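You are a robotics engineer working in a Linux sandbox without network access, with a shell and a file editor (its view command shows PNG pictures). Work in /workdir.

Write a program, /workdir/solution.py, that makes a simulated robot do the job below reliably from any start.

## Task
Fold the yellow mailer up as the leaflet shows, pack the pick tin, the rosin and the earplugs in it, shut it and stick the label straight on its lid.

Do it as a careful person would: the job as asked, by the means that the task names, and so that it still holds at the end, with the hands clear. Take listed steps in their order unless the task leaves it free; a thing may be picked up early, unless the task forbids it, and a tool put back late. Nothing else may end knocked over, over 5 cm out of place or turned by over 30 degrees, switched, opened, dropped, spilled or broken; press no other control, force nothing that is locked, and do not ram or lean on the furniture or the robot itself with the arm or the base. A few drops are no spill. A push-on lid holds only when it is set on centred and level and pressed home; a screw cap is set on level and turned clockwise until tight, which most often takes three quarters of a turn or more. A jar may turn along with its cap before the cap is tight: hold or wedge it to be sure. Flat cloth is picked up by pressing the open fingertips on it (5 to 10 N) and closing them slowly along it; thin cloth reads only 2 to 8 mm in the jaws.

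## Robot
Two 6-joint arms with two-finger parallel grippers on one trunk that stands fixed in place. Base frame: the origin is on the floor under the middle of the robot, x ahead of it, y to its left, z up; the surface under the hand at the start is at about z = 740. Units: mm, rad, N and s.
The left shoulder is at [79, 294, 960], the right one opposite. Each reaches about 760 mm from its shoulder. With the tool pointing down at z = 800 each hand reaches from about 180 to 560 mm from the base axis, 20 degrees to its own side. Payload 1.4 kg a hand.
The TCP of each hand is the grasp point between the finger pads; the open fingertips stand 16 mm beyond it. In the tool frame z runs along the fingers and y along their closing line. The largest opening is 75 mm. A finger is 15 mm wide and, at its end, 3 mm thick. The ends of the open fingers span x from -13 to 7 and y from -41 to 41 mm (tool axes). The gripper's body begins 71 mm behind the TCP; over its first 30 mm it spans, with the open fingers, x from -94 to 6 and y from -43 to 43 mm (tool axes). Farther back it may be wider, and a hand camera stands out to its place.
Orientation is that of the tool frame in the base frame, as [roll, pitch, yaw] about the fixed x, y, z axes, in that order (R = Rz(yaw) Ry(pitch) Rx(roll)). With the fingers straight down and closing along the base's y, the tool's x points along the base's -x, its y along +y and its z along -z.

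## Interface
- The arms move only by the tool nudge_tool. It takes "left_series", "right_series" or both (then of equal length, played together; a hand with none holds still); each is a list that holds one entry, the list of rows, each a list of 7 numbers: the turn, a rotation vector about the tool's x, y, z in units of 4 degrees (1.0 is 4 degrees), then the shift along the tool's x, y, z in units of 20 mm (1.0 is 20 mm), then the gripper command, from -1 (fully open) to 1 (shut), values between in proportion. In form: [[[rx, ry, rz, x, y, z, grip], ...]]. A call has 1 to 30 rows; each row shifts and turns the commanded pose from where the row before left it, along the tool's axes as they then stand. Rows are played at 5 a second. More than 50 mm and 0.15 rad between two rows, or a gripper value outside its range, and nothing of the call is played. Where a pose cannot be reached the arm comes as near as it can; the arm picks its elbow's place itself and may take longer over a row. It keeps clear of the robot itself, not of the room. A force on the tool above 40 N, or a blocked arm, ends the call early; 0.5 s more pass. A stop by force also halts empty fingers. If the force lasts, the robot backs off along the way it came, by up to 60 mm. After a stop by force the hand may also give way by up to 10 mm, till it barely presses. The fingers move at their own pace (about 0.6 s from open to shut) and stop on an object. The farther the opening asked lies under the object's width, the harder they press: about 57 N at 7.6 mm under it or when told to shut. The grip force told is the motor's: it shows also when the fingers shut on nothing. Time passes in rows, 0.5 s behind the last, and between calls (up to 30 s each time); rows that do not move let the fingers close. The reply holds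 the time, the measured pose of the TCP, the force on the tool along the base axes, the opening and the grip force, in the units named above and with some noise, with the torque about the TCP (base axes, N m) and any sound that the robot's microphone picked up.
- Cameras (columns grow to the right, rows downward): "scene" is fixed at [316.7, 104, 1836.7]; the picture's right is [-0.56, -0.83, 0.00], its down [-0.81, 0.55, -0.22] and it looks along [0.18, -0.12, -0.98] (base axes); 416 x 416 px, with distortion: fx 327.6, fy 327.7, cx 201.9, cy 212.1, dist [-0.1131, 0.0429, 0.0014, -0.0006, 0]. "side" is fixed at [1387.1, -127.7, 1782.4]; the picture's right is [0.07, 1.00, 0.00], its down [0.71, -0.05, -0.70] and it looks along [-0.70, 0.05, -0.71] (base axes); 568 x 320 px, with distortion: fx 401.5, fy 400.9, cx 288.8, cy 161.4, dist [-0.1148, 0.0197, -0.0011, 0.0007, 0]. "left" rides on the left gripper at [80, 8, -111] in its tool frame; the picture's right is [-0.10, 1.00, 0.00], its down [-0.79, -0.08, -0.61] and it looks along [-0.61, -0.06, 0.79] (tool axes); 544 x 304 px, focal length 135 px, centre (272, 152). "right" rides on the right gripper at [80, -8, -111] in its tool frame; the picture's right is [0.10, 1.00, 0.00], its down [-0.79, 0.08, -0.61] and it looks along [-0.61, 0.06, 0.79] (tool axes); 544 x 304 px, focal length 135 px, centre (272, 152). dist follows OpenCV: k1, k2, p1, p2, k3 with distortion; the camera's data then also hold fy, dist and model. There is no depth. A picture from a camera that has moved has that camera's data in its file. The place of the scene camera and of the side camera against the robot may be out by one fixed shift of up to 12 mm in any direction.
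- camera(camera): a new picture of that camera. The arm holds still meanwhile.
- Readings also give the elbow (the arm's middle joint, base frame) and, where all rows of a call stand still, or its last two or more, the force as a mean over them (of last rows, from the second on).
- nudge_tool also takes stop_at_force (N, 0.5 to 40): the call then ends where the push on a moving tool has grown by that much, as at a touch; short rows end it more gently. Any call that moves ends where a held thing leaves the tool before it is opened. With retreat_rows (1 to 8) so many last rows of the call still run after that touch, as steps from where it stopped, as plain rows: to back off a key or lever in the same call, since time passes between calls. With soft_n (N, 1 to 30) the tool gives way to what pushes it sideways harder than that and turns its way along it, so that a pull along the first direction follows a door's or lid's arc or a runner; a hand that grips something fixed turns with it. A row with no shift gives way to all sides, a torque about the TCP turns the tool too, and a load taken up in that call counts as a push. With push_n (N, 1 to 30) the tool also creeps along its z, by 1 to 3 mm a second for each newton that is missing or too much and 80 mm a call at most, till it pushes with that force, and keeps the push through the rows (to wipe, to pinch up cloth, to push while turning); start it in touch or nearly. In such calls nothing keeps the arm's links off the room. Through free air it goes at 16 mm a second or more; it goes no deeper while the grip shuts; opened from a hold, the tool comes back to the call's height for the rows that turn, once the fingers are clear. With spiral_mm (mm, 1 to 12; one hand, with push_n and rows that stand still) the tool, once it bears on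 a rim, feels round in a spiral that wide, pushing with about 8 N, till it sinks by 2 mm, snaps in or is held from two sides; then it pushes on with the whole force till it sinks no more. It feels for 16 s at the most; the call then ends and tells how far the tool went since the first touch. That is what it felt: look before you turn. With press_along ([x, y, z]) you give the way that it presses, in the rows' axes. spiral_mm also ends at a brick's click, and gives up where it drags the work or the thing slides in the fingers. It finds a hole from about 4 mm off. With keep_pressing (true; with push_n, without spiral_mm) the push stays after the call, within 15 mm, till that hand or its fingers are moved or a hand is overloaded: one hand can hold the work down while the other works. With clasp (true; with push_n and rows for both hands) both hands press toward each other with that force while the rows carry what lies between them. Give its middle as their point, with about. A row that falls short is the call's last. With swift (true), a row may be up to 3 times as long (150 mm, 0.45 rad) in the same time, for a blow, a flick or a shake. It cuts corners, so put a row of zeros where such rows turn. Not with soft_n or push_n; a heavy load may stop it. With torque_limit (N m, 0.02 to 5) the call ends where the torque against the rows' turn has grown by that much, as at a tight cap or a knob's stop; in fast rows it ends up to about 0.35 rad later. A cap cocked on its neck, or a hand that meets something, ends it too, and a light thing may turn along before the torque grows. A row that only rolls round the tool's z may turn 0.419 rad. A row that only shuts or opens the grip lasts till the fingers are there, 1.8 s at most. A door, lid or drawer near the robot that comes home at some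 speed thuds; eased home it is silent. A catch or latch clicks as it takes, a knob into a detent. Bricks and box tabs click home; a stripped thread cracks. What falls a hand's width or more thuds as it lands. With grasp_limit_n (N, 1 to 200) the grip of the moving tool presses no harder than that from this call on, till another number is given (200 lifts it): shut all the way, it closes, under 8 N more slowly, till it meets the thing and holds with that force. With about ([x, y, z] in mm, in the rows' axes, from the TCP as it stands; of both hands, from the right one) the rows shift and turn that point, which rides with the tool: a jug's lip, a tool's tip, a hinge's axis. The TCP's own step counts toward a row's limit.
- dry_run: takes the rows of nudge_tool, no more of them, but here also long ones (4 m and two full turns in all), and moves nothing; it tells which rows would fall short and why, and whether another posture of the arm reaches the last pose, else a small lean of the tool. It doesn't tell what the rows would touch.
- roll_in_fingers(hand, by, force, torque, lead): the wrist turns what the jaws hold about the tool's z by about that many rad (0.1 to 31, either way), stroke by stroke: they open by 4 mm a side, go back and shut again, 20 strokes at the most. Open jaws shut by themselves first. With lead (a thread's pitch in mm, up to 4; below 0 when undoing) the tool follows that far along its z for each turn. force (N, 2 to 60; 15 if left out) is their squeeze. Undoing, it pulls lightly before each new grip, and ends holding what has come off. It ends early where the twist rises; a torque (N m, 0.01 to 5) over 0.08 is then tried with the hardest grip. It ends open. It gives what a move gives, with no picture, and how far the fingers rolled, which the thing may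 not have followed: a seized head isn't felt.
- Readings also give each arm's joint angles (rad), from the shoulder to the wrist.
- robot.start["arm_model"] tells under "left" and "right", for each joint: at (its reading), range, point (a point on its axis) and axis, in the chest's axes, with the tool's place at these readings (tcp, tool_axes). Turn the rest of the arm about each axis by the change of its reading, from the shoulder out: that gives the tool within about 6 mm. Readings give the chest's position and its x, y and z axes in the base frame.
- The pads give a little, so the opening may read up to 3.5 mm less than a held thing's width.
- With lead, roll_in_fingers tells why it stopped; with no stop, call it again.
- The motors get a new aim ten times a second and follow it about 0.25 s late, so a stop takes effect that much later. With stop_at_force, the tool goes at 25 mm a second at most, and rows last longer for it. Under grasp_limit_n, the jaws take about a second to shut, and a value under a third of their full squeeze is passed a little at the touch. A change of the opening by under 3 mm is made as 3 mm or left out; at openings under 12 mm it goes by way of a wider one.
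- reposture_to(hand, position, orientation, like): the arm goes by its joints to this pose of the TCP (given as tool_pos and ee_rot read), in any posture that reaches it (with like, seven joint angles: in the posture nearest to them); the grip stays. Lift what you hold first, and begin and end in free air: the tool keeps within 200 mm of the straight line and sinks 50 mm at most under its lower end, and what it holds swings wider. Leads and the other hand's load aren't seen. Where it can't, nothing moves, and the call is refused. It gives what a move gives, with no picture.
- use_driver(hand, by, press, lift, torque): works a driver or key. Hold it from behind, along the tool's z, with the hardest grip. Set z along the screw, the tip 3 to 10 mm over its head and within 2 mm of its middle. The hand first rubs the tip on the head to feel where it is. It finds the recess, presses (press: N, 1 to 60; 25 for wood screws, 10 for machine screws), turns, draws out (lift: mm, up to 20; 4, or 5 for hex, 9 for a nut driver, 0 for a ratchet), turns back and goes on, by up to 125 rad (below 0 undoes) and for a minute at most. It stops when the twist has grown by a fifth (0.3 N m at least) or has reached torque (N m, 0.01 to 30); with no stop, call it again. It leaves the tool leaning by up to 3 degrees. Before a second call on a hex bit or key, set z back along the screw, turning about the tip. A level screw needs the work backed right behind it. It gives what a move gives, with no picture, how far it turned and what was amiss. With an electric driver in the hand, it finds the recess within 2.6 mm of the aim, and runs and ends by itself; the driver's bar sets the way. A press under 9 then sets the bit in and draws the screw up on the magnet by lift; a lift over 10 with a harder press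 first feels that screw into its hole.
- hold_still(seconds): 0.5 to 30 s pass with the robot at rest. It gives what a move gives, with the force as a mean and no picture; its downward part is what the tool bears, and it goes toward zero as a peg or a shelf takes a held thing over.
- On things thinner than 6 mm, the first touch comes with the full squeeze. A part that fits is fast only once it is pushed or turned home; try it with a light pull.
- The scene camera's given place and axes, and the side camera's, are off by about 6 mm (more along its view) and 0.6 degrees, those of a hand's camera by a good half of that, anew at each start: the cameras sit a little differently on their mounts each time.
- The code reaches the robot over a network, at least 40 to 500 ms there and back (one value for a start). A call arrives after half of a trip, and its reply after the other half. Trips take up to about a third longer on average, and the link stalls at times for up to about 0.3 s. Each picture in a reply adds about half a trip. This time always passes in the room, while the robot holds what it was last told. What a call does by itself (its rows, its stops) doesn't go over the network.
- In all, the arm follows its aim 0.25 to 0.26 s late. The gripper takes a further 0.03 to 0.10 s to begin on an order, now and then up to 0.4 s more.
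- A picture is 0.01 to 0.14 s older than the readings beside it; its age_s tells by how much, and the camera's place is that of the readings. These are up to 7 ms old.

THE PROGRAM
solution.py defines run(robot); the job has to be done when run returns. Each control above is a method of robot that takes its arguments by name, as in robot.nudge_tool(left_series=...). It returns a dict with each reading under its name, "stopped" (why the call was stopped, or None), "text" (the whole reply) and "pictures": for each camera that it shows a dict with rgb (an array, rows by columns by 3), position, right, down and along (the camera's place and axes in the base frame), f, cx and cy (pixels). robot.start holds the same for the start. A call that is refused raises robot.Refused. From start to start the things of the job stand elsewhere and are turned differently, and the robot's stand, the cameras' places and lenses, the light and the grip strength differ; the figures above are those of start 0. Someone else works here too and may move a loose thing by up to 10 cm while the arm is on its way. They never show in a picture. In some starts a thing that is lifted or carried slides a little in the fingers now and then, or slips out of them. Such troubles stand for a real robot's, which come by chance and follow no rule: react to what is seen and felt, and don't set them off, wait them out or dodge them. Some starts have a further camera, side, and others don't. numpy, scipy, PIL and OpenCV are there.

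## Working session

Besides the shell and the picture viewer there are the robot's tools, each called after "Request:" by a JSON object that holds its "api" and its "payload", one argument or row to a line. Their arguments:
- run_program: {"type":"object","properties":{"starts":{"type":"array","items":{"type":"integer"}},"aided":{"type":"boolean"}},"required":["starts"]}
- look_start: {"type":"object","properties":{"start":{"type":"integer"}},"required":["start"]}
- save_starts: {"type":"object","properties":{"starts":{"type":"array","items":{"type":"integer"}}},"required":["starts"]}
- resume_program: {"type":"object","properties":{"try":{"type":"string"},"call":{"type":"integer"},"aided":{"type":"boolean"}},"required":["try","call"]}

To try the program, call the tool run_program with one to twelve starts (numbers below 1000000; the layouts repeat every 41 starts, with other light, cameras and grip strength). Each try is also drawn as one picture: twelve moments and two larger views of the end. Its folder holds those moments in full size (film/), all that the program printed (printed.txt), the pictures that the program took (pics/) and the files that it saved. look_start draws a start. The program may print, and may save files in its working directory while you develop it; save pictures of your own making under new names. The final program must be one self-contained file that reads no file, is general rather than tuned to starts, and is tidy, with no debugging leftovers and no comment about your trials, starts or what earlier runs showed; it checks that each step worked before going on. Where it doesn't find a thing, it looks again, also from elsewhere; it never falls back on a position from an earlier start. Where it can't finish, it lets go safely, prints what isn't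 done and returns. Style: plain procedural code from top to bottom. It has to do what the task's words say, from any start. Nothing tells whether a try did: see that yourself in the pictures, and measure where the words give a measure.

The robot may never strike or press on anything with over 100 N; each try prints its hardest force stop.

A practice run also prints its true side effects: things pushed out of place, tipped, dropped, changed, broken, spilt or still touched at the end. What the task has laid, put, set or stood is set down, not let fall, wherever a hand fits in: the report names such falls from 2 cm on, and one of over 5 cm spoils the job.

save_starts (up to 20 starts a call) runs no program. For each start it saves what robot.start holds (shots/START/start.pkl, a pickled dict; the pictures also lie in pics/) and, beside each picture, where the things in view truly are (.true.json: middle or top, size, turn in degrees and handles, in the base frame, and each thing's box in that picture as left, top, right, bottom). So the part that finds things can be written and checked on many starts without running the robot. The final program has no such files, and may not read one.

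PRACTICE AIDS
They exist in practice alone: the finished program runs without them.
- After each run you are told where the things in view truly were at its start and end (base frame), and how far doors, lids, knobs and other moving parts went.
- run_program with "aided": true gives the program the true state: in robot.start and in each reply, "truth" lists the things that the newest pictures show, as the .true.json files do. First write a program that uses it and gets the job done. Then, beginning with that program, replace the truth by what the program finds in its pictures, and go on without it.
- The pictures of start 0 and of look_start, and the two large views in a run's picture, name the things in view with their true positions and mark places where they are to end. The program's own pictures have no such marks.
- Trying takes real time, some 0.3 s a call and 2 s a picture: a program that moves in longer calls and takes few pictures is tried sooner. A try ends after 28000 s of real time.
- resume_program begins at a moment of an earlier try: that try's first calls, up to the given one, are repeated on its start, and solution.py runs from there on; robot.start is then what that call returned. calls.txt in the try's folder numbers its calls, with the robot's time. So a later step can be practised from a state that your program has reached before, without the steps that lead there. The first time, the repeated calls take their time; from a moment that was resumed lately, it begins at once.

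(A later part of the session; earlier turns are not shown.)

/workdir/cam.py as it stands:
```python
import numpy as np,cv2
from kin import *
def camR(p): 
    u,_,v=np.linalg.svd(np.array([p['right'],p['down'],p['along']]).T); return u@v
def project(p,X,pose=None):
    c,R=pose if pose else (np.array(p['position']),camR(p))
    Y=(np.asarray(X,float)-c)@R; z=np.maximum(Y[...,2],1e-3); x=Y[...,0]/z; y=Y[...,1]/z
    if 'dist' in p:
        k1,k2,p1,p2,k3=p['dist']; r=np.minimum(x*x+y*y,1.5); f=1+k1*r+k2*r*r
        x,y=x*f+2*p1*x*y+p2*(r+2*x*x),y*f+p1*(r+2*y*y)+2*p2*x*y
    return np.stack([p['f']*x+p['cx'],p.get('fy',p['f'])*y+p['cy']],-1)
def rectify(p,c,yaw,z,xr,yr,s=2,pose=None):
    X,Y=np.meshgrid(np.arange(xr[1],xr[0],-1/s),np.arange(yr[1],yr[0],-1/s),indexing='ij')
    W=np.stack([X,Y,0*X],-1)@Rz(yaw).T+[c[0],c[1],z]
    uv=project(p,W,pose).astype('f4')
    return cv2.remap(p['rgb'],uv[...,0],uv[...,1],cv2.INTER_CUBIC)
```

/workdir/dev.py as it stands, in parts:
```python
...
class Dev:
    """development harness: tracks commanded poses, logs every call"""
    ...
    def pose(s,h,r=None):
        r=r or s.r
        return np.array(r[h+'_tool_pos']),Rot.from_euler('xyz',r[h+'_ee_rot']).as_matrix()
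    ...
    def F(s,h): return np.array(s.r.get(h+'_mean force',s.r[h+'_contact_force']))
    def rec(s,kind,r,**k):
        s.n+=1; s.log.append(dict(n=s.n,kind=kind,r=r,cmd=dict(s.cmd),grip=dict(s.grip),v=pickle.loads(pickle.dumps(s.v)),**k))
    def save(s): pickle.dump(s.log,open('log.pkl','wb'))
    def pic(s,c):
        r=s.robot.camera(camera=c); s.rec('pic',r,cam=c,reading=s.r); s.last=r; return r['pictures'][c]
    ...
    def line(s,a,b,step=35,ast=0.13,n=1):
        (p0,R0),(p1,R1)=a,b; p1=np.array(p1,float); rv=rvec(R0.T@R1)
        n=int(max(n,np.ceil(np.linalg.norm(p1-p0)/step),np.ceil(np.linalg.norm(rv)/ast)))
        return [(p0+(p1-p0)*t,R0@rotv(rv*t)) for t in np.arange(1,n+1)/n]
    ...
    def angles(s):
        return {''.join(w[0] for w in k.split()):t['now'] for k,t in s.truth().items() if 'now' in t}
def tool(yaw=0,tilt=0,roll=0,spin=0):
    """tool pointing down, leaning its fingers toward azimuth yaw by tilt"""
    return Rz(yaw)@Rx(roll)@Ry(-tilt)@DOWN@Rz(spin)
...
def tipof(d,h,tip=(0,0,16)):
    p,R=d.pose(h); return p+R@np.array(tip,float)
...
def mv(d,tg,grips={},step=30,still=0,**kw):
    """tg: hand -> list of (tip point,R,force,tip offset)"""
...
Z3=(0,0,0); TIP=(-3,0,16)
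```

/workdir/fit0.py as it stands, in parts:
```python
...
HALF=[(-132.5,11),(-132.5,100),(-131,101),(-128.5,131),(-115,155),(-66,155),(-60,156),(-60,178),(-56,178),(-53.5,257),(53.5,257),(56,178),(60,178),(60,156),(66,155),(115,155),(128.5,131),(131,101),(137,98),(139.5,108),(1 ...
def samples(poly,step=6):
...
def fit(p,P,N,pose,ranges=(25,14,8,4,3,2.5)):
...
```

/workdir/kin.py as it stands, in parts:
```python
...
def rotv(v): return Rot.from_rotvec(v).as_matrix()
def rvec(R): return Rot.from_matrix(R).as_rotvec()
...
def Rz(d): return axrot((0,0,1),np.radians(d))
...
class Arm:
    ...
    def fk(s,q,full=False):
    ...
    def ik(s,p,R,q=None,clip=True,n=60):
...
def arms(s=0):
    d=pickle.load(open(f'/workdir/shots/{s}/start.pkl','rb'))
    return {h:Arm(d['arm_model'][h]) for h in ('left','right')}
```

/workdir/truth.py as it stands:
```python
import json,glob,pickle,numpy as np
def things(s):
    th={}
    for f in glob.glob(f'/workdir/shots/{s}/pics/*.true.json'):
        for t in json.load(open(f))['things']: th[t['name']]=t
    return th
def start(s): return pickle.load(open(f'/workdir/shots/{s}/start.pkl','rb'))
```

```bash
cd /workdir; cat > cal1.py <<'E'
import pickle,glob
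from fit0 import *
A=arms(0)
P0,N0=samples(HALF)
out={}
for run in sorted(glob.glob('runs/016_*')):
    L=pickle.load(open(run+'/log.pkl','rb'))
    tr=None
    for e in L:
        for x in e['r'].get('truth',[]):
            if x['name']=='yellow mailer': tr=tr or x
    c=np.array(tr['centre']); c[2]=742.5; yaw=tr['yaw']+90
    P=P0@Rz(yaw).T+c; N=N0@Rz(yaw).T
    D=[]
    for e in L:
        if e['kind']!='pic' or e['cam'] not in('left','right'): continue
        h=e['cam']; p=e['r']['pictures'][h]; pose=(np.array(p['position']),camR(p))
        f=fit(p,P,N,pose)
        if f is None: continue
        (cc,R),n,res,sd=f
        q=np.array(e['reading'][h+'_joint angles'])[IDX]
        tp=np.array(e['reading'][h+'_tool_pos']); tR=Rot.from_euler('xyz',e['reading'][h+'_ee_rot']).as_matrix()
        # tip as seen
        dR=R@pose[1].T; tip=tp+tR@[0,0,16]; tip2=cc+dR@(tip-pose[0])
        D.append(dict(h=h,q=q,pose=pose,fit=(cc,R),n=n,res=res,sd=sd,tp=tp,tR=tR,F=e['reading'][h+'_mean force'],T=e['reading'][h+'_wrist_torque'],cmd=e['cmd'][h]))
        if run.endswith('start5'): print(h,n,round(res,2),np.round(tip2-tip,1),np.round(np.degrees(rvec(dR)),1),np.round(q,2))
    out[run]=dict(c=c,yaw=yaw,D=D)
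    for h in ('left','right'):
        E=np.array([np.r_[d['fit'][0]+d['fit'][1]@d['pose'][1].T@(d['tp']+d['tR']@[0,0,16]-d['pose'][0])-d['tp']-d['tR']@[0,0,16],np.degrees(rvec(d['fit'][1]@d['pose'][1].T))] for d in D if d['h']==h and d['res']<.5])
        print(run,h,len(E),np.round(E.mean(0),1),np.round(E.std(0),1))
pickle.dump(out,open('cal1.pkl','wb'))
E
python cal1.py
```

```text
runs/016_start18 left 20 [-0.1 -1.7  0.  -1.  -0.7 -2.1] [2.  3.  2.2 0.5 1.  0.3]
runs/016_start18 right 20 [  1.6 -11.2  -6.4  -0.1   4.2  -4.4] [2.9 4.4 3.5 1.3 1.  0.6]
runs/016_start22 left 20 [ 1.3  5.1 -6.   0.1  2.5 -0.7] [1.4 2.7 3.  0.7 0.4 0.4]
runs/016_start22 right 20 [-0.5 -0.1 -2.9 -0.4 -0.4  0.1] [1.3 1.6 0.6 0.4 0.2 0.2]
runs/016_start33 left 20 [ -0.8 -10.3   4.5   0.1  -4.4  -2. ] [2.6 3.  4.1 0.7 0.4 0.5]
runs/016_start33 right 20 [-1.1 -4.9 -3.3 -1.9  2.  -0.9] [2.3 3.6 3.7 0.4 0.4 0.3]
left 201 0.13 [ 5.2  0.8 -3.9] [ 0.2 -1.4  0.2] [ 0.43  0.6   1.63  0.51  1.15 -0.07]
left 167 0.14 [ 6.3  0.3 -6.7] [-0.2 -1.   0.1] [ 0.7   0.9   1.13  1.09  1.63 -0.23]
left 171 0.19 [ 3.7 -5.  -3. ] [-0.2 -1.2 -0.4] [ 0.58  0.94  1.08  0.95  1.84 -0.88]
left 89 0.08 [ 2.4 -3.7 -6.8] [ 0.1 -0.8 -0.2] [ 0.99  0.98  1.25  0.39  1.78 -1.41]
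left 215 0.16 [ 5.2 -1.5 -3.6] [ 0.1 -0.9 -0.4] [ 0.83  0.56  1.67  0.69  1.89 -0.2 ]
left 214 0.19 [ 4.9  1.6 -5.9] [ 0.2 -1.  -0.5] [0.81 0.55 1.65 0.67 1.63 0.33]
left 148 0.06 [ 6.4 -3.1 -6.7] [ 0.2 -0.6 -0.1] [ 0.91  0.99  1.11  0.77  1.82 -0.77]
left 165 0.08 [ 8.4 -0.1 -6.5] [ 0.3 -0.8 -0.3] [ 0.97  0.83  1.43  0.53  1.7  -0.23]
left 188 0.14 [ 2.8 -7.   0. ] [ 0.2 -1.2 -0.4] [ 0.5   0.64  1.69  0.24  1.35 -1.17]
left 193 0.08 [ 6.6 -1.9 -5. ] [ 0.  -1.4  0. ] [ 0.64  0.71  1.54  0.51  1.09 -0.34]
left 169 0.17 [ 4.3  7.6 -7.1] [ 0.3 -0.8 -0.1] [0.94 1.06 0.8  1.22 2.   1.15]
left 201 0.15 [ 4.  -2.6 -5.4] [ 0.1 -1.4 -0.1] [ 0.46  0.73  1.3   0.92  1.16 -0.15]
left 198 0.25 [ 5.7 -3.9 -8. ] [-0.2 -0.8 -0.1] [ 0.78  1.04  0.71  1.36  1.47 -0.7 ]
left 142 0.07 [-3.2  4.9 -8.7] [ 0.1 -1.  -0.3] [0.57 0.77 1.72 0.48 1.14 1.69]
left 128 0.1 [ 4.3  7.1 -6.6] [ 0.3 -0.8  0. ] [0.64 1.03 0.99 0.8  1.63 0.77]
left 175 0.13 [  1.5   6.4 -10. ] [ 0.6 -0.7 -0.1] [0.92 0.83 1.25 0.79 1.78 1.57]
left 139 0.23 [ 2.8 -5.2 -4.9] [-0.3 -1.1 -0.4] [ 0.58  1.06  0.95  1.    1.75 -0.96]
left 161 0.12 [ 1.5  6.7 -6.3] [ 0.4 -0.5  0. ] [0.78 0.61 1.56 0.74 1.82 1.44]
left 162 0.09 [-2.2  4.5 -8.5] [ 0.6 -0.9 -0.3] [0.72 0.68 1.41 0.69 1.61 1.69]
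left 150 0.12 [ 4.2  3.  -7.5] [-0.1 -1.  -0.2] [0.62 1.12 0.77 1.27 1.56 0.34]
right 189 0.34 [-4.   0.6 -6.5] [0.5 0.  0.2] [ 0.18  0.51  1.63  0.68  1.49 -1.91]
right 123 0.15 [ 5.3 -3.  -2.5] [ 0.2 -0.2  0.4] [ 0.42  0.35  2.25 -0.01  1.39  1.14]
right 164 0.25 [ 0.   5.9 -5.6] [ 0.9 -0.4  0.4] [ 0.14  0.31  2.26  0.24  1.5  -0.77]
right 136 0.36 [-1.1  3.7 -4.8] [ 0.5 -0.3 -0. ] [ 0.22  0.71  1.6   0.63  1.49 -0.76]
right 195 0.26 [ 5.2 -1.  -3.9] [ 0.2 -0.1  0.2] [0.48 0.19 2.03 0.57 1.55 1.09]
right 244 0.35 [-2.7  6.2 -3.8] [ 0.7 -0.4  0.8] [-0.1   0.31  2.02  0.37  1.07 -1.92]
right 161 0.31 [-0.9  0.6 -8.4] [0.6 0.2 0.5] [ 0.41  0.75  1.51  0.5   1.7  -1.12]
right 168 0.25 [-1.1  5.1 -7.2] [ 0.5 -0.1  0.4] [ 0.35  1.19  0.5   1.39  1.58 -0.57]
right 131 0.18 [-0.9  1.5 -5.1] [0.3 0.1 0.3] [ 0.49  0.46  2.13  0.07  1.31 -0.67]
right 148 0.13 [ 2.4 -0.7 -8.5] [0.  0.3 0.7] [ 0.78  0.41  2.22  0.04  1.95 -0.54]
right 99 0.27 [ 5.7  1.9 -2.6] [ 0.2 -0.3  0.1] [0.07 0.77 1.62 0.57 1.23 1.01]
right 185 0.28 [ 3.7  7.4 -0.4] [ 0.2 -0.5 -0.1] [-0.04  0.56  1.52  1.02  1.18  0.12]
right 100 0.24 [-4.3 -2.8 -7.5] [ 0.5  0.1 -0.4] [ 0.75  0.7   1.59  0.88  1.42 -0.94]
right 155 0.27 [-0.2  3.4 -3.6] [ 0.4 -0.1  0.5] [ 0.43  0.51  1.99  0.49  1.2  -0.22]
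right 216 0.29 [-1.1  7.1 -3.1] [ 0.8 -0.6  0.2] [ 0.03  0.47  1.58  1.16  1.35 -1.24]
right 171 0.29 [ 2.  -0.1 -9.1] [0.4 0.1 0.2] [ 0.61  0.26  2.43  0.18  2.15 -0.59]
right 159 0.22 [-5.5  0.9 -6.3] [0.5 0.1 0.2] [ 0.35  0.89  1.28  0.76  1.27 -1.74]
right 137 0.29 [ -4.3  -4.7 -10.7] [ 0.3  0.2 -0.1] [ 0.75  1.01  0.94  1.18  1.88 -1.31]
right 143 0.3 [-0.   4.  -7.4] [ 0.9 -0.3  0.6] [ 0.22  0.15  2.49  0.13  1.76 -0.95]
right 193 0.18 [ 1.6  3.  -5.1] [ 0.4 -0.4 -0.1] [ 0.44  0.19  2.01  0.73  1.5  -0.06]
runs/016_start5 left 20 [ 3.7  0.4 -6.   0.1 -1.  -0.2] [2.7 4.5 2.2 0.2 0.2 0.2]
runs/016_start5 right 20 [-0.   2.  -5.6  0.4 -0.1  0.3] [3.2 3.4 2.5 0.2 0.2 0.3]
runs/016_start9 left 20 [ 2.   1.8 -2.2  0.7 -0.2 -3.1] [3.5 3.4 1.6 0.8 0.7 0.2]
runs/016_start9 right 20 [ 0.1  4.4 -1.4  1.6 -2.3 -2.1] [4.2 2.6 3.2 0.8 0.7 0.3]
```

```bash
cd /workdir; cat > cal2.py <<'E'
import pickle
from cam import *
from scipy.optimize import least_squares
A=arms(0); out=pickle.load(open('cal1.pkl','rb'))
def grav(a,q):
    p,R,J,Ps=a.fk(q,True); ax=J[3:].T
    # point masses: upper arm, fore arm, wrist, gripper
    pts=[((Ps[1]+Ps[2])/2,1.2,1),((Ps[2]+Ps[3])/2,1.0,2),(Ps[4],.6,3),(p+R@[-40,0,-100],.7,5)]
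    t=np.zeros(6)
    for x,m,k in pts:
        for j in range(k+1): t[j]+=ax[j]@np.cross((x-Ps[j])/1000,[0,0,-9.8*m])
    return t
def model(a,d,x,mode):
    q=d['q']+x[:6]/100
    if mode>=1: q=q+x[12:18]*d['g']/100/np.array([1,5,5,1,1,1])
    if mode>=2: q=q+x[18:24]*np.tanh(d['g']/.02)/100
    if mode>=3: q=q+x[24:30]*np.sign(d['lag'])/100
    p0,R0=a.fk(d['q']); p,R=a.fk(q)
    cp=R0.T@(d['pose'][0]-p0); cR=R0.T@d['pose'][1]
    return p+R@(cp+x[6:9]),R@rotv(x[9:12]/100)@cR
for mode in (0,1,2,3):
  print('mode',mode)
  for run,o in out.items():
    for d in o['D']:
        d['g']=grav(A[d['h']],d['q']); d['lag']=A[d['h']].ik(*d['cmd'],d['q'])[0]-d['q']
    def f(x,raw=False):
        r=[]
        for d in o['D']:
            k=0 if d['h']=='left' else 30
            c,R=model(A[d['h']],d,x[k:k+30],mode)
            Q=Rz(x[62]); cf=o['c']+Q@(d['fit'][0]-o['c'])+[x[60],x[61],0]; Rf=Q@d['fit'][1]
            dR=Rf@R.T; look=c+R[:,2]*170
            r.append(np.r_[cf+dR@(look-c)-look,rvec(dR)*150])
        r=np.array(r)
        if raw: return r
        pr=np.r_[[3]*6,[3]*3,[.7]*3,[1]*18]
        return np.r_[r.ravel()/.6,x[:60]/np.r_[pr,pr],x[60:]/.3]
    s=least_squares(f,np.zeros(63),loss='soft_l1',max_nfev=8); x=s.x; r=f(x,True)
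    for k,h in ((0,'L'),(30,'R')):
        print(run[8:],h,'rms',np.round(r[k//30*20:k//30*20+20].std(0),1),'q',np.round(x[k:k+6],1),'c',np.round(x[k+6:k+12],1),*[np.round(x[k+12+6*i:k+18+6*i],1) for i in range(mode)])
E
time python cal2.py
```

```text
mode 0
_start18 L rms [1.2 1.6 1.4 0.6 0.6 0.6] q [ 0.2  0.1  0.3 -1.1 -2.3 -4.1] c [ 0.3  2.  -0.4 -0.8 -0.5  1.4]
_start18 R rms [1.1 2.8 1.3 1.  0.6 0.6] q [-3.8  1.9 -0.7  4.2 -2.   4.5] c [-1.4  1.5  0.2 -0.2 -0.4  2.4]
_start22 L rms [0.9 1.6 1.1 0.4 0.4 0.5] q [-2.3  2.  -1.4  3.  -3.7 -1.8] c [-2.3 -0.5 -0.5 -0.5  0.2  0.3]
_start22 R rms [0.6 1.5 0.6 0.4 0.5 0.5] q [ 0.4  0.2  0.4 -0.6  0.5 -0.5] c [ 1.3  1.9  1.7  0.5 -0.6 -0.4]
_start33 L rms [0.8 1.8 1.5 0.4 0.5 0.5] q [ 4.  -0.7  1.5 -5.8  3.9 -1.9] c [-1.  -0.1 -1.9 -0.4 -1.   1.4]
_start33 R rms [1.4 2.  1.  0.4 0.9 0.5] q [-1.6  1.7 -2.1  5.   2.1  2.4] c [ 1.8  1.7  0.7 -0.1  0.1 -0.1]
_start5 L rms [1.  1.8 1.8 0.5 0.4 0.5] q [ 0.1 -0.   1.6 -2.3  0.5 -1.7] c [-3.2  3.5  3.8 -0.4 -0.5 -0.1]
_start5 R rms [0.9 2.  1.6 0.5 0.4 0.6] q [-1.  -0.6  1.1 -0.5 -0.8  1.5] c [-3.   2.2  6.1  0.2 -0.5 -1.7]
_start9 L rms [1.9 2.  1.4 0.8 0.8 0.4] q [-0.7  0.4  0.4  0.1 -0.6 -3.7] c [-0.2  2.1  0.2 -0.5 -0.   0.9]
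_start9 R rms [1.7 1.3 1.4 1.1 0.9 0.7] q [ 0.5 -0.3  1.2 -3.8 -1.   2.3] c [-1.2  1.3  0.9 -0.6 -1.2  0.6]
mode 1
_start18 L rms [0.9 1.4 0.7 0.6 0.7 0.6] q [ 0.5 -1.3 -0.  -1.5 -2.3 -4.5] c [ 0.4  2.5 -0.5 -0.8 -0.4  1.2] [ 0.   0.7  0.3  0.7 -0.2  0. ]
_start18 R rms [1.  2.5 1.2 0.7 0.4 0.6] q [-3.7  2.  -1.1  4.8 -1.9  4.9] c [-1.5  2.1  0.7  0.1 -0.8  2.1] [ 0.   0.2 -0.6  1.5 -0.5 -0. ]
_start22 L rms [0.8 1.5 1.  0.4 0.4 0.5] q [-2.2  1.9 -1.9  2.6 -3.8 -2. ] c [-2.4 -0.6 -0.1 -0.6  0.1  0.1] [ 0.   0.   0.5  1.   0.1 -0. ]
_start22 R rms [0.4 1.4 0.5 0.3 0.5 0.5] q [ 0.3 -0.8  0.4 -0.6  0.6 -0.6] c [ 1.3  2.3  3.   0.5 -0.6 -0.2] [ 0.   0.3  0.1  0.6  0.5 -0. ]
_start33 L rms [0.8 1.7 1.1 0.5 0.6 0.5] q [ 3.7 -3.   1.1 -6.   3.9 -1.8] c [-1.1 -0.2 -1.7 -0.4 -1.1  1.5] [-0.   0.9  1.5 -0.3  0.6  0. ]
_start33 R rms [1.3 2.  0.9 0.4 0.9 0.4] q [-1.4  1.7 -2.1  4.7  2.1  2.4] c [ 1.5  1.8  1.4  0.   0.1 -0.1] [-0.  -0.  -0.3  1.2 -0.8 -0. ]
_start5 L rms [1.  1.8 1.7 0.5 0.5 0.5] q [ 0.2 -1.2  1.3 -2.4  0.5 -1.6] c [-3.2  3.4  4.3 -0.4 -0.5 -0.1] [-0.   0.5  0.6  0.1  0.2 -0. ]
_start5 R rms [0.8 1.8 1.4 0.5 0.3 0.6] q [-1.2 -3.3  2.1 -0.5 -1.  -0.2] c [-3.6  4.1  9.2  0.3 -0.3 -0.2] [ 0.   0.9 -0.6  1.2  0.3 -0. ]
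_start9 L rms [1.9 1.9 1.2 0.9 0.9 0.4] q [-0.7 -0.4  0.1  0.1 -0.6 -3.7] c [-0.2  2.   0.1 -0.5 -0.   1. ] [-0.   0.4  0.3 -0.  -0.1 -0. ]
_start9 R rms [1.6 1.3 1.1 1.  1.1 0.7] q [ 0.6 -0.9  0.8 -3.7 -0.9  2.3] c [-1.2  1.2  0.8 -0.6 -1.2  0.7] [-0.   0.3  0.9 -1.3 -0.   0. ]
mode 2
_start18 L rms [0.9 1.4 0.7 0.6 0.7 0.6] q [ 0.3 -0.9  0.1 -1.5 -2.3 -4.3] c [ 0.4  2.2 -0.2 -0.9 -0.4  1.3] [ 0.   0.8  0.2  0.3 -0.1  0. ] [-0.  -0.8  0.1  0.3  0.   0.3]
_start18 R rms [0.9 2.8 1.2 1.  0.3 0.6] q [-3.5  1.4 -0.9  2.9 -1.7  4.8] c [-1.4  1.8  0.4 -0.2 -0.6  2.5] [ 0.  -0.1 -0.6  0.9 -0.2 -0. ] [-0.   1.3 -0.8  2.5 -0.3 -0.1]
_start22 L rms [1.1 1.6 1.5 0.7 1.3 0.7] q [-1.7  0.3 -0.2  0.8 -2.3 -0.6] c [-0.8  0.4 -0.   0.4 -0.2  0.1] [-0.   0.5 -0.1  0.6 -0.  -0. ] [-0.   0.3 -0.2  0.8 -0.2 -0.1]
_start22 R rms [0.7 1.7 0.5 0.5 0.7 0.5] q [ 0.3  0.3  0.1 -0.5  0.4 -0.4] c [ 0.5  0.5  0.5  0.4 -0.3 -1. ] [-0.  -0.   0.1 -0.  -0.  -0. ] [-0.   0.3  0.1 -0.4 -0.  -0. ]
_start33 L rms [0.7 1.4 1.1 0.8 0.6 0.5] q [ 3.8 -2.4  1.2 -3.5  4.2 -2. ] c [-1.5 -0.  -1.3 -0.5 -1.   1.4] [-0.   1.2  1.4 -0.1  0.1 -0. ] [ 0.  -2.   0.9 -3.2  0.3  0. ]
_start33 R rms [1.3 1.9 0.9 0.4 1.  0.5] q [-1.2  1.2 -1.4  2.5  2.2  2.4] c [1.4 1.7 1.3 0.  0.1 0. ] [ 0.  -0.2  0.1  1.1 -0.1 -0. ] [-0.   0.9 -1.1  2.2 -0.3 -0.1]
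_start5 L rms [0.9 1.7 1.7 0.5 0.5 0.5] q [ 0.2 -1.   1.1 -2.2  0.5 -1.6] c [-3.2  3.4  4.  -0.4 -0.5 -0.1] [ 0.   0.4  0.6  0.1  1.  -0. ] [ 0.  -0.1  0.1 -0.2 -0.2 -0. ]
_start5 R rms [0.8 1.7 1.3 0.5 0.4 0.6] q [-1.2 -3.3  2.1 -0.4 -1.1 -0.2] c [-3.7  4.1  9.6  0.3 -0.3 -0.2] [-0.   1.  -0.6  1.3 -0.8 -0. ] [-0.  -0.3  0.2 -0.   0.3 -0.1]
_start9 L rms [1.6 1.7 1.2 0.6 0.6 0.5] q [-0.8 -0.3  0.1  0.  -0.8 -4.5] c [-0.3  2.5  0.3 -0.4 -0.1  1.1] [-0.   0.5  0.3 -0.1 -0.2 -0. ] [-0.  -0.3  0.1  0.   0.  -0.5]
_start9 R rms [2.  1.2 1.3 0.9 1.5 0.5] q [ 0.6 -0.9  0.9 -3.7 -0.8  2.4] c [-1.3  1.2  0.8 -0.6 -1.1  0.8] [-0.   0.4  1.  -0.9 -0.   0. ] [ 0.  -0.9  0.9 -1.1  0.1  0.9]
mode 3
_start18 L rms [0.8 0.8 0.7 0.5 0.7 0.4] q [ 0.6 -0.8  0.1 -1.5 -2.3 -4.7] c [ 0.2  2.5 -0.2 -0.6 -0.4  1. ] [-0.   0.7  0.2  0.3 -0.2  0. ] [-0.  -0.7  0.   0.3  0.1  0.4] [-0.2 -0.   0.1 -0.  -0.  -0. ]
_start18 R rms [1.1 1.9 1.1 0.6 0.4 0.6] q [-3.6  1.7 -1.4  3.6 -1.9  5.5] c [-0.5  2.3  0.4  0.1 -0.9  2.1] [ 0.  -0.1 -0.   0.8 -0.4 -0. ] [-0.   1.4 -1.1  2.3 -0.  -0. ] [-0.4  0.1  0.3  0.1  0.2 -0. ]
_start22 L rms [1.  1.7 1.3 0.8 1.4 0.8] q [-1.5  0.2 -0.1  0.7 -1.8 -0.5] c [-0.7  0.3 -0.   0.6 -0.3  0.1] [ 0.   0.6  0.   0.4 -0.  -0. ] [ 0.   0.2 -0.1  0.7 -0.2 -0.1] [-0.2 -0.3 -0.1  0.1  0.1 -0.1]
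_start22 R rms [0.8 1.2 0.5 0.7 0.7 0.5] q [ 0.4  0.3  0.2 -0.5  0.5 -0.4] c [ 0.4  0.4  0.4  0.4 -0.3 -0.9] [ 0.  -0.   0.1 -0.1  0.  -0. ] [ 0.   0.3  0.1 -0.4  0.1 -0. ] [-0.2 -0.  -0.   0.   0.2 -0. ]
_start33 L rms [0.6 1.1 1.4 1.6 0.6 0.5] q [ 3.3 -1.3  0.7 -2.5  3.8 -1.5] c [-1.  -0.4 -0.8 -1.5 -1.3  1.7] [-0.   0.6  0.7  0.   0.1  0. ] [ 0.  -1.2  0.7 -2.3  0.4  0.5] [-0.   0.  -0.  -0.1 -0.1 -0. ]
_start33 R rms [1.3 1.6 1.  0.6 0.9 0.4] q [-1.   1.2 -1.   2.1  1.9  2. ] c [ 0.6  1.3  0.5 -0.1  0.5  0.2] [ 0.  -0.3 -0.4  1.1 -0.1 -0. ] [-0.   1.1 -1.   2.   0.2 -0.6] [-0.4 -0.1  0.  -0.1  0.1 -0. ]
_start5 L rms [0.9 2.1 1.7 1.  0.7 0.4] q [ 0.1  0.3  0.4 -1.2  0.4 -1.5] c [-1.7  1.6  0.7 -0.7 -0.9 -0.6] [-0.   0.3  0.3 -0.3 -0.   0. ] [-0.   0.2  0.3 -1.1 -0.3  0. ] [-0.2 -0.1 -0.  -0.   0.  -0.1]
_start5 R rms [1.5 1.7 1.8 0.5 0.6 0.6] q [-0.4  0.5  0.3 -0.7 -0.7  0.6] c [-1.4  1.5  1.2  0.  -0.7 -1. ] [ 0.  -0.   0.2 -0.5 -0.1 -0. ] [-0.   0.5  0.3 -0.6 -0.1 -0.1] [-0.4  0.   0.   0.1  0.1 -0.1]
_start9 L rms [0.9 1.8 1.1 0.7 0.8 0.4] q [-0.7 -0.3  0.1  0.1 -0.8 -4.3] c [ 0.2  2.3  0.  -0.5  0.1  1.1] [ 0.   0.5  0.2 -0.2 -0.1 -0. ] [ 0.  -0.3  0.1  0.1  0.1 -0.5] [-0.4  0.   0.1 -0.1 -0.1  0.1]
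_start9 R rms [2.1 1.1 1.4 0.9 1.6 0.3] q [ 0.7 -0.7  0.9 -3.5 -0.8  2.4] c [-1.2  1.2  0.7 -0.6 -1.2  0.8] [ 0.   0.3  0.8 -0.8  0.   0. ] [-0.  -0.7  0.8 -1.2  0.   0.9] [-0.2  0.1 -0.  -0.  -0.2  0.1]
real	1m36.318s
user	1m49.172s
sys	0m0.086s
```

```bash
cd /workdir
cat runs/015_start2/solution.py; cat runs/015_start2/out.txt; cat runs/013_start2/solution.py; python - <<'E'
from truth import *
import numpy as np
for s in (0,1,2): 
    print(s,[ (k,t['centre'],t.get('yaw')) for k,t in things(s).items() if 'mailer ' not in k])
print(things(2)['yellow mailer front wall'])
print([ (k,t.get('range'),t.get('now')) for k,t in things(2).items() if 'now' in t])
E
```

```text
import sys; sys.path.insert(0,'/workdir')
from dev import *
def run(robot):
    d=Dev(robot,('013_start2',25))
    try:
        d.pic('left')
        RL=tool(0,0,-20); tp=TIP
        def rep(*a): d.p(*a,tipof(d,'left',tp),d.F('left'),[d.angles().get(k) for k in('low','lwt','liw')])
        def arc(a,r=62): a=np.radians(a); return np.array([447,169+r*np.cos(a)+4*np.sin(a),741.5+r*np.sin(a)-4*np.cos(a)])
        rep('start'); X=tipof(d,'left',(-3,13,16))
        mv(d,{'left':(X+[0,5,5],RL,Z3,(-3,13,16))},step=5,still=2); rep('rel')
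        mv(d,{'left':(X+[0,50,10],RL,Z3,(-3,13,16))},still=2); rep('rel')
        mv(d,{'left':(arc(5,85),RL,Z3,tp)},grips={'left':1},still=3); a0=10
        for a1,hold in ((70,0),(90,0),(110,0),(110,25),(130,0),(150,0),(170,0),(190,0),(190,25)):
            mv(d,{'left':[(arc(a),RL,Z3,tp) for a in np.arange(a0+10,a1+1,10)]},still=2+hold); rep('push',a1,hold)
            mv(d,{'left':[(arc(a),RL,Z3,tp) for a in np.arange(a1-10,29,-10)]},still=1); rep('   rest'); a0=30
        d.robot.hold_still(seconds=30); mv(d,{'left':(arc(30),RL,Z3,tp)}); rep('30s')
    finally: d.save()
start [446.0, 193.1, 806.7] [1.0, 6.9, 5.4] [-0.0, 10.2, 47.8]
rel [445.5, 196.3, 812.6] [1.1, 0.5, -1.0] [0.1, -0.7, 21.2]
rel [446.1, 241.0, 817.7] [-1.4, -0.1, -0.8] [0.1, -0.7, 21.2]
push 70 0 [442.1, 198.6, 799.5] [-1.4, 1.7, -1.0] [6.8, 10.7, 45.4]
   rest [442.1, 227.2, 766.2] [-0.8, 0.4, 1.4] [0.6, 4.3, 30.3]
push 90 0 [442.7, 177.4, 804.4] [-0.8, 2.2, -0.1] [4.8, 12.9, 63.2]
   rest [443.3, 226.5, 767.1] [-0.2, 1.1, 0.1] [-0.0, 2.4, 34.7]
push 110 0 [446.7, 157.3, 801.1] [-3.3, 2.4, 1.1] [7.2, 12.3, 82.8]
   rest [444.9, 224.4, 766.4] [-0.4, -0.8, 0.2] [-0.0, 0.9, 40.5]
push 110 25 [448.0, 156.6, 800.9] [-2.8, 2.2, 0.7] [4.9, 10.2, 88.0]
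   rest [446.4, 225.5, 767.0] [-0.5, -0.7, 1.0] [0.5, 1.3, 49.6]
push 130 0 [449.4, 135.6, 793.4] [-3.2, 2.2, 0.9] [3.3, 9.5, 112.7]
   rest [446.5, 224.0, 767.0] [-0.6, -0.6, 0.5] [0.7, 1.3, 57.2]
push 150 0 [450.4, 120.2, 776.5] [-2.3, 1.5, 1.6] [-0.0, 9.1, 136.4]
   rest [446.3, 223.9, 767.8] [0.6, -0.1, 0.4] [0.7, 1.4, 70.4]
push 170 0 [450.6, 110.1, 759.2] [-0.3, 2.0, 2.3] [-0.0, 10.6, 154.8]
   rest [445.7, 222.5, 766.8] [-0.6, -0.9, -0.1] [0.1, 1.4, 81.8]
push 190 0 [450.6, 105.6, 745.8] [0.8, 1.6, 7.2] [-0.0, 25.8, 154.2]
   rest [446.4, 223.1, 766.8] [0.4, -0.6, 0.8] [-0.0, 10.1, 87.5]
push 190 25 [450.0, 105.8, 746.0] [1.0, 1.7, 7.8] [-0.0, 25.9, 154.1]
   rest [445.4, 223.4, 766.2] [-0.8, -1.1, 1.4] [-0.0, 12.4, 92.2]
30s [444.1, 224.5, 764.8] [-0.2, 0.0, 0.8] [-0.0, 12.4, 92.2]
import sys; sys.path.insert(0,'/workdir')
from dev import *
def chain(d):
    a=np.radians(np.cumsum([d.angles()[k] for k in('low','lwt','liw')])); L=np.array([74,6.7,73])
    return np.array([447,-15+103.4+L@np.cos(a),741.5+L@np.sin(a)]),a[-1]
def run(robot):
    d=Dev(robot,('010_start2',14))
    try:
        d.pic('left')
        RL=tool(0,0,-20); tp=(-3,13,16)
        def rep(*a): d.p(*a,tipof(d,'left',tp),d.F('left'),[d.angles().get(k) for k in('low','lwt','liw')],chain(d)[0])
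        for i in range(16):
            E,a=chain(d); X=tipof(d,'left',tp); u=np.array([0,np.cos(a),np.sin(a)]); n=np.array([0,-np.sin(a),np.cos(a)])
            if np.linalg.norm(E-X)>12: break
            mv(d,{'left':(X+n*(4 if i else 0),RL,-9*u+1.5*n,tp)},step=2,still=0); rep(i)
            if i%4==3: d.pic('left')
        X=tipof(d,'left',tp)
        mv(d,{'left':(X+[0,25,0],RL,Z3,tp)},step=15,still=1); rep('rel')
        for i in range(2):
            mv(d,{'left':(X+[0,45,0],RL,Z3,tp)},still=15); rep('wait')
        d.pic('left')
    finally: d.save()
0 [('yellow mailer', [432.0, -45.0, 741.0], -74.0), ('pick tin', [311.0, 261.0, 748.0], -69.0), ('rosin', [543.0, 288.0, 748.0], -124.0), ('earplugs', [421.0, 304.0, 748.0], -96.0), ('label', [408.0, -421.0, 815.0], -97.0)]
1 [('yellow mailer', [391.0, -91.0, 741.0], -117.0), ('pick tin', [278.0, 279.0, 748.0], -72.0), ('rosin', [478.0, 334.0, 748.0], 64.0), ('earplugs', [366.0, 343.0, 748.0], -103.0), ('label', [369.0, -373.0, 815.0], -102.0)]
2 [('yellow mailer', [447.0, -15.0, 741.0], -90.0), ('pick tin', [381.0, 338.0, 748.0], -90.0), ('rosin', [581.0, 301.0, 748.0], -140.0), ('earplugs', [485.0, 328.0, 748.0], -77.0), ('label', [425.0, -364.0, 815.0], -97.0)]
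{'name': 'yellow mailer front wall', 'centre': [351.0, -16.0, 741.0], 'moves': 'turns', 'axis': [-0.01, 1.0, 0.0], 'pivot': [388.0, -15.0, 741.0], 'now': 0.0, 'shut_open': [90.0, 0.0], 'box': [135, 84, 227, 122]}
[('yellow mailer left front ear', None, -0.0), ('yellow mailer left inner wall', None, 0.0), ('yellow mailer left wall top', None, 0.0), ('yellow mailer left outer wall', None, -0.0), ('yellow mailer right front ear', None, -0.0), ('yellow mailer front wall', None, 0.0), ('yellow mailer left back ear', None, 0.0), ('yellow mailer right outer wall', None, -0.0), ('yellow mailer right wall top', None, 0.0), ('yellow mailer right inner wall', None, 0.0)]
```

```bash
cd /workdir; cat > solution.py <<'E'
import sys; sys.path.insert(0,'/workdir')
from dev import *
def run(robot):
    d=Dev(robot,('013_start2',25))
    try:
        d.pic('left')
        RL=tool(0,0,-20); tp=TIP
        def rep(*a): d.p(*a,tipof(d,'left',tp),d.F('left'),[d.angles().get(k) for k in('low','lwt','liw')],round(time.time()-d.t0))
        def arc(a,r=62): a=np.radians(a); return np.array([447,169+r*np.cos(a)+4*np.sin(a),741.5+r*np.sin(a)-4*np.cos(a)])
        rep('start'); X=tipof(d,'left',(-3,13,16))
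        mv(d,{'left':(X+[0,5,5],RL,Z3,(-3,13,16))},step=5,still=2); rep('rel')
        mv(d,{'left':(X+[0,50,10],RL,Z3,(-3,13,16))},still=2); rep('rel')
        mv(d,{'left':(arc(5,85),RL,Z3,tp)},grips={'left':1},still=3); a0=10
        for a1,hold in ((112,0),(112,5),(112,10),(112,30),(112,60),(112,120),(140,30),(170,30)):
            mv(d,{'left':[(arc(a),RL,Z3,tp) for a in np.linspace(a0+10,a1,8)]},still=2); rep('push',a1,hold)
            t=hold
            while t>0:
                r=d.robot.hold_still(seconds=min(t,30)); d.r=r; d.rec('move',r); t-=30; rep('   held')
            mv(d,{'left':[(arc(a),RL,Z3,tp) for a in np.linspace(a1-10,30,8)]},still=1); rep('   rest'); a0=30
        # reverse
        mv(d,{'left':[(arc(30,100),RL,Z3,tp),(arc(90,100),RL,Z3,tp),(arc(140,100),RL,Z3,tp),(arc(140),RL,Z3,tp)]},still=1); rep('over'); a0=140
        for a1 in (90,70,50,30):
            mv(d,{'left':[(arc(a),RL,Z3,tp) for a in np.linspace(a0-10,a1,8)]},still=2); rep('back',a1)
            mv(d,{'left':[(arc(a),RL,Z3,tp) for a in np.linspace(a1+10,140,8)]},still=1); rep('   rest')
    finally: d.save()
E
```

```text
(no output)
```

Request:
{"api": "resume_program", "payload": {
  "try": "013_start2",
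  "call": 25,
  "aided": true
}}

```text
start 2: the program ran to its end; ended at 404 s after 40 calls; force stops 0; side effects: merch mailer is still touched; picture: runs/017_start2/film.png
truly, at the start (base frame, mm): yellow mailer middle [447.0, -15.0, 741.0], turned -90.0 degrees; pick tin middle [381.0, 338.0, 748.0], turned -90.0 degrees; yellow mailer inside top [451.0, -15.0, 743.0], turned -90.0 degrees; rosin middle [581.0, 301.0, 748.0], turned -140.0 degrees; earplugs middle [485.0, 328.0, 748.0], turned -77.0 degrees; label middle [425.0, -364.0, 815.0], turned -97.0 degrees; yellow mailer left front ear middle [352.0, 111.0, 741.0], turned to -0.0 degrees (shut 90.0, open 0.0); yellow mailer left inner wall middle [446.0, 205.0, 741.0], turned to 0.0 degrees (shut 90.0, open 0.0); yellow mailer left wall top middle [446.0, 166.0, 741.0], turned to 0.0 degrees (shut 90.0, open 0.0); yellow mailer left outer wall middle [446.0, 125.0, 741.0], turned to -0.0 degrees (shut 90.0, open 0.0); yellow mailer right front ear middle [353.0, -142.0, 741.0], turned to -0.0 degrees (shut 90.0, open 0.0); yellow mailer front wall middle [351.0, -16.0, 741.0], turned to 0.0 degrees (shut 90.0, open 0.0); yellow mailer left back ear middle [541.0, 112.0, 741.0], turned to 0.0 degrees (shut 90.0, open 0.0); yellow mailer right outer wall middle [448.0, -156.0, 741.0], turned to -0.0 degrees (shut 90.0, open 0.0); yellow mailer right wall top middle [448.0, -196.0, 741.0], turned to 0.0 degrees (shut 90.0, open 0.0); yellow mailer right inner wall middle [448.0, -236.0, 741.0], turned to 0.0 degrees (shut 90.0, open 0.0)
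truly, at the end (base frame, mm): yellow mailer middle [447.0, -15.0, 741.0], turned -90.0 degrees; pick tin middle [381.0, 338.0, 748.0], turned -90.0 degrees; yellow mailer inside top [451.0, -15.0, 743.0], turned -90.0 degrees; rosin middle [581.0, 301.0, 748.0], turned -140.0 degrees; earplugs middle [485.0, 328.0, 748.0], turned -77.0 degrees; label middle [425.0, -364.0, 815.0], turned -97.0 degrees; yellow mailer left outer wall middle [447.0, 126.0, 742.0], turned to 0.2 degrees (shut 90.0, open 0.0); yellow mailer left inner wall middle [446.0, 191.0, 771.0], turned to 55.9 degrees (shut 90.0, open 0.0); yellow mailer left wall top middle [447.0, 166.0, 742.0], turned to -1.6 degrees (shut 90.0, open 0.0); yellow mailer right outer wall middle [448.0, -155.0, 741.0], turned to 0.0 degrees (shut 90.0, open 0.0); yellow mailer right front ear middle [353.0, -141.0, 741.0], turned to 0.0 degrees (shut 90.0, open 0.0); yellow mailer left back ear middle [542.0, 112.0, 742.0], turned to -0.0 degrees (shut 90.0, open 0.0); yellow mailer front wall middle [352.0, -15.0, 741.0], turned to 0.0 degrees (shut 90.0, open 0.0); yellow mailer left front ear middle [352.0, 111.0, 742.0], turned to -0.0 degrees (shut 90.0, open 0.0); yellow mailer right wall top middle [448.0, -195.0, 741.0], turned to -0.0 degrees (shut 90.0, open 0.0); yellow mailer right back ear middle [543.0, -141.0, 741.0], turned to 0.0 degrees (shut 90.0, open 0.0)
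truly, parts that move: yellow mailer left front ear turns from 90 (shut) to 0 (open) degrees: -0 at the start, -0 to -0 on the way, -0 at the end; yellow mailer left inner wall turns from 90 (shut) to 0 (open) degrees: 0 at the start, 0 to 154.8 on the way, 55.9 at the end; yellow mailer left wall top turns from 90 (shut) to 0 (open) degrees: 0 at the start, -3.6 to 13.1 on the way, -1.6 at the end; yellow mailer left outer wall turns from 90 (shut) to 0 (open) degrees: -0 at the start, -0 to 7.8 on the way, 0.2 at the end; yellow mailer right front ear turns from 90 (shut) to 0 (open) degrees: -0 at the start, -0 to -0 on the way, 0 at the end; yellow mailer front wall turns from 90 (shut) to 0 (open) degrees: 0 at the start, 0 to 0 on the way, 0 at the end; yellow mailer left back ear turns from 90 (shut) to 0 (open) degrees: 0 at the start, 0 to 0 on the way, -0 at the end; yellow mailer right outer wall turns from 90 (shut) to 0 (open) degrees: -0 at the start, -0 to -0 on the way, 0 at the end
```

```bash
cd /workdir; cat $(ls -d runs/* | tail -1)/out.txt
```

```text
start [446.0, 193.1, 806.7] [1.0, 6.9, 5.4] [-0.0, 10.2, 47.8] 1
rel [445.3, 195.9, 812.2] [0.9, 0.0, -1.0] [0.1, -0.7, 21.2] 4
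rel [446.1, 241.0, 817.7] [-1.5, -0.5, -1.0] [0.1, -0.7, 21.2] 6
push 112 0 [446.0, 156.9, 800.9] [-2.9, 2.2, 1.1] [7.8, 13.1, 82.2] 13
   rest [444.8, 224.5, 766.4] [-1.0, -0.4, 0.3] [-0.0, 0.8, 40.1] 17
push 112 5 [447.2, 154.5, 801.9] [-3.5, 2.0, 1.0] [5.2, 10.4, 89.2] 21
   held [447.3, 154.1, 801.8] [-3.0, 1.8, 0.8] [5.2, 10.4, 89.7] 29
   rest [445.7, 225.0, 766.7] [-0.9, -0.3, 0.1] [0.4, 1.3, 50.6] 33
push 112 10 [448.6, 152.1, 800.9] [-3.5, 1.5, 1.0] [3.0, 8.4, 95.7] 37
   held [448.8, 151.6, 800.8] [-2.5, 1.6, 0.8] [3.0, 8.4, 96.3] 53
   rest [445.4, 224.0, 766.9] [-0.3, 0.1, 1.7] [0.6, 1.3, 55.7] 58
push 112 30 [449.7, 153.3, 801.8] [-2.9, 1.8, 0.9] [2.7, 7.4, 95.4] 63
   held [450.4, 152.3, 801.3] [-2.3, 1.4, 0.8] [2.8, 7.5, 96.8] 114
   rest [446.2, 224.8, 765.5] [-0.2, 0.1, 1.4] [0.6, 1.3, 56.0] 119
push 112 60 [450.6, 153.2, 802.2] [-2.8, 1.7, 1.0] [2.6, 7.3, 95.8] 124
   held [451.0, 151.9, 801.9] [-2.2, 1.5, 0.9] [2.6, 7.4, 97.2] 174
   held [451.6, 151.4, 801.2] [-1.5, 1.2, 1.0] [2.5, 7.4, 98.0] 226
   rest [446.7, 225.2, 767.2] [-0.2, -0.6, 0.7] [0.6, 1.3, 56.8] 231
push 112 120 [451.4, 152.1, 801.8] [-2.8, 1.2, 0.8] [2.0, 7.4, 97.7] 235
   held [451.7, 150.7, 801.2] [-2.4, 1.4, 0.8] [2.1, 7.5, 98.8] 286
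   held [452.0, 150.3, 800.8] [-1.7, 1.2, 0.9] [2.1, 7.5, 99.5] 338
   held [452.4, 150.0, 800.3] [-1.1, 1.1, 0.9] [1.9, 7.5, 100.0] 387
   held [452.2, 150.2, 799.6] [0.4, 0.8, 1.0] [1.4, 7.5, 100.6] 440
   rest [447.2, 224.4, 767.2] [-0.5, -0.7, 0.4] [0.7, 1.3, 58.4] 446
push 140 30 [451.0, 127.6, 785.0] [-2.5, 1.5, 0.9] [1.0, 8.8, 125.7] 451
   held [451.0, 126.1, 784.4] [-1.8, 1.5, 1.0] [1.5, 8.8, 127.3] 498
   rest [447.0, 224.2, 767.3] [0.1, -0.1, 0.0] [0.7, 1.4, 75.3] 502
push 170 30 [451.6, 110.5, 759.8] [-1.4, 0.8, 2.2] [-0.0, 9.9, 154.8] 506
   held [451.8, 110.5, 758.8] [-1.6, 1.4, 2.0] [-0.0, 11.1, 154.8] 556
   rest [446.1, 224.8, 767.8] [1.3, 0.0, 0.4] [0.0, 1.5, 92.9] 560
over [447.2, 124.3, 782.5] [-1.0, 0.7, 0.4] [0.0, 1.5, 92.9] 566
back 90 [444.2, 173.4, 802.1] [2.8, -0.7, -0.6] [0.0, -0.0, 79.2] 571
   rest [453.3, 122.9, 786.3] [-1.6, 0.7, 0.7] [0.0, -0.0, 79.2] 575
back 70 [446.4, 192.2, 799.1] [-0.1, -0.7, 0.7] [0.1, -1.2, 65.9] 579
   rest [453.1, 122.4, 785.1] [-1.4, 0.5, 0.0] [0.1, -1.2, 74.4] 584
back 50 [447.7, 209.1, 785.6] [-0.1, -0.7, 1.3] [0.2, -2.6, 47.9] 588
   rest [451.1, 123.5, 786.1] [-1.5, 0.5, 0.5] [0.2, -1.6, 73.0] 592
back 30 [447.1, 222.7, 769.2] [0.5, -0.3, 0.9] [0.3, -3.6, 28.7] 596
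   rest [451.9, 123.9, 785.5] [-0.5, 1.0, 0.5] [0.2, -1.6, 55.9] 600
```

```bash
cd /workdir
cat > top.py <<'E'
from truth import *; from cam import *
T=[]
for s in range(0,40,2)[:15]:
    d=start(s); p=d['pictures']['side']
    a=rectify(p,(0,0),0,740,(0,900),(-650,650),s=.28)
    a=(255*(a/255)**.6).astype('u1').copy()
    for x in range(100,900,100): cv2.line(a,(0,int((900-x)*.28)),(8,int((900-x)*.28)),(0,255,255))
    for y in (-300,300): cv2.circle(a,(int((650-y)*.28),int(840*.28)),4,(255,0,0),-1)
    cv2.putText(a,str(s),(12,15),0,.5,(0,255,255)); T.append(a)
cv2.imwrite('v/m.png',np.vstack([np.hstack(T[i:i+5]) for i in range(0,15,5)])[...,::-1])
E
python top.py
```

```text
(no output)
```

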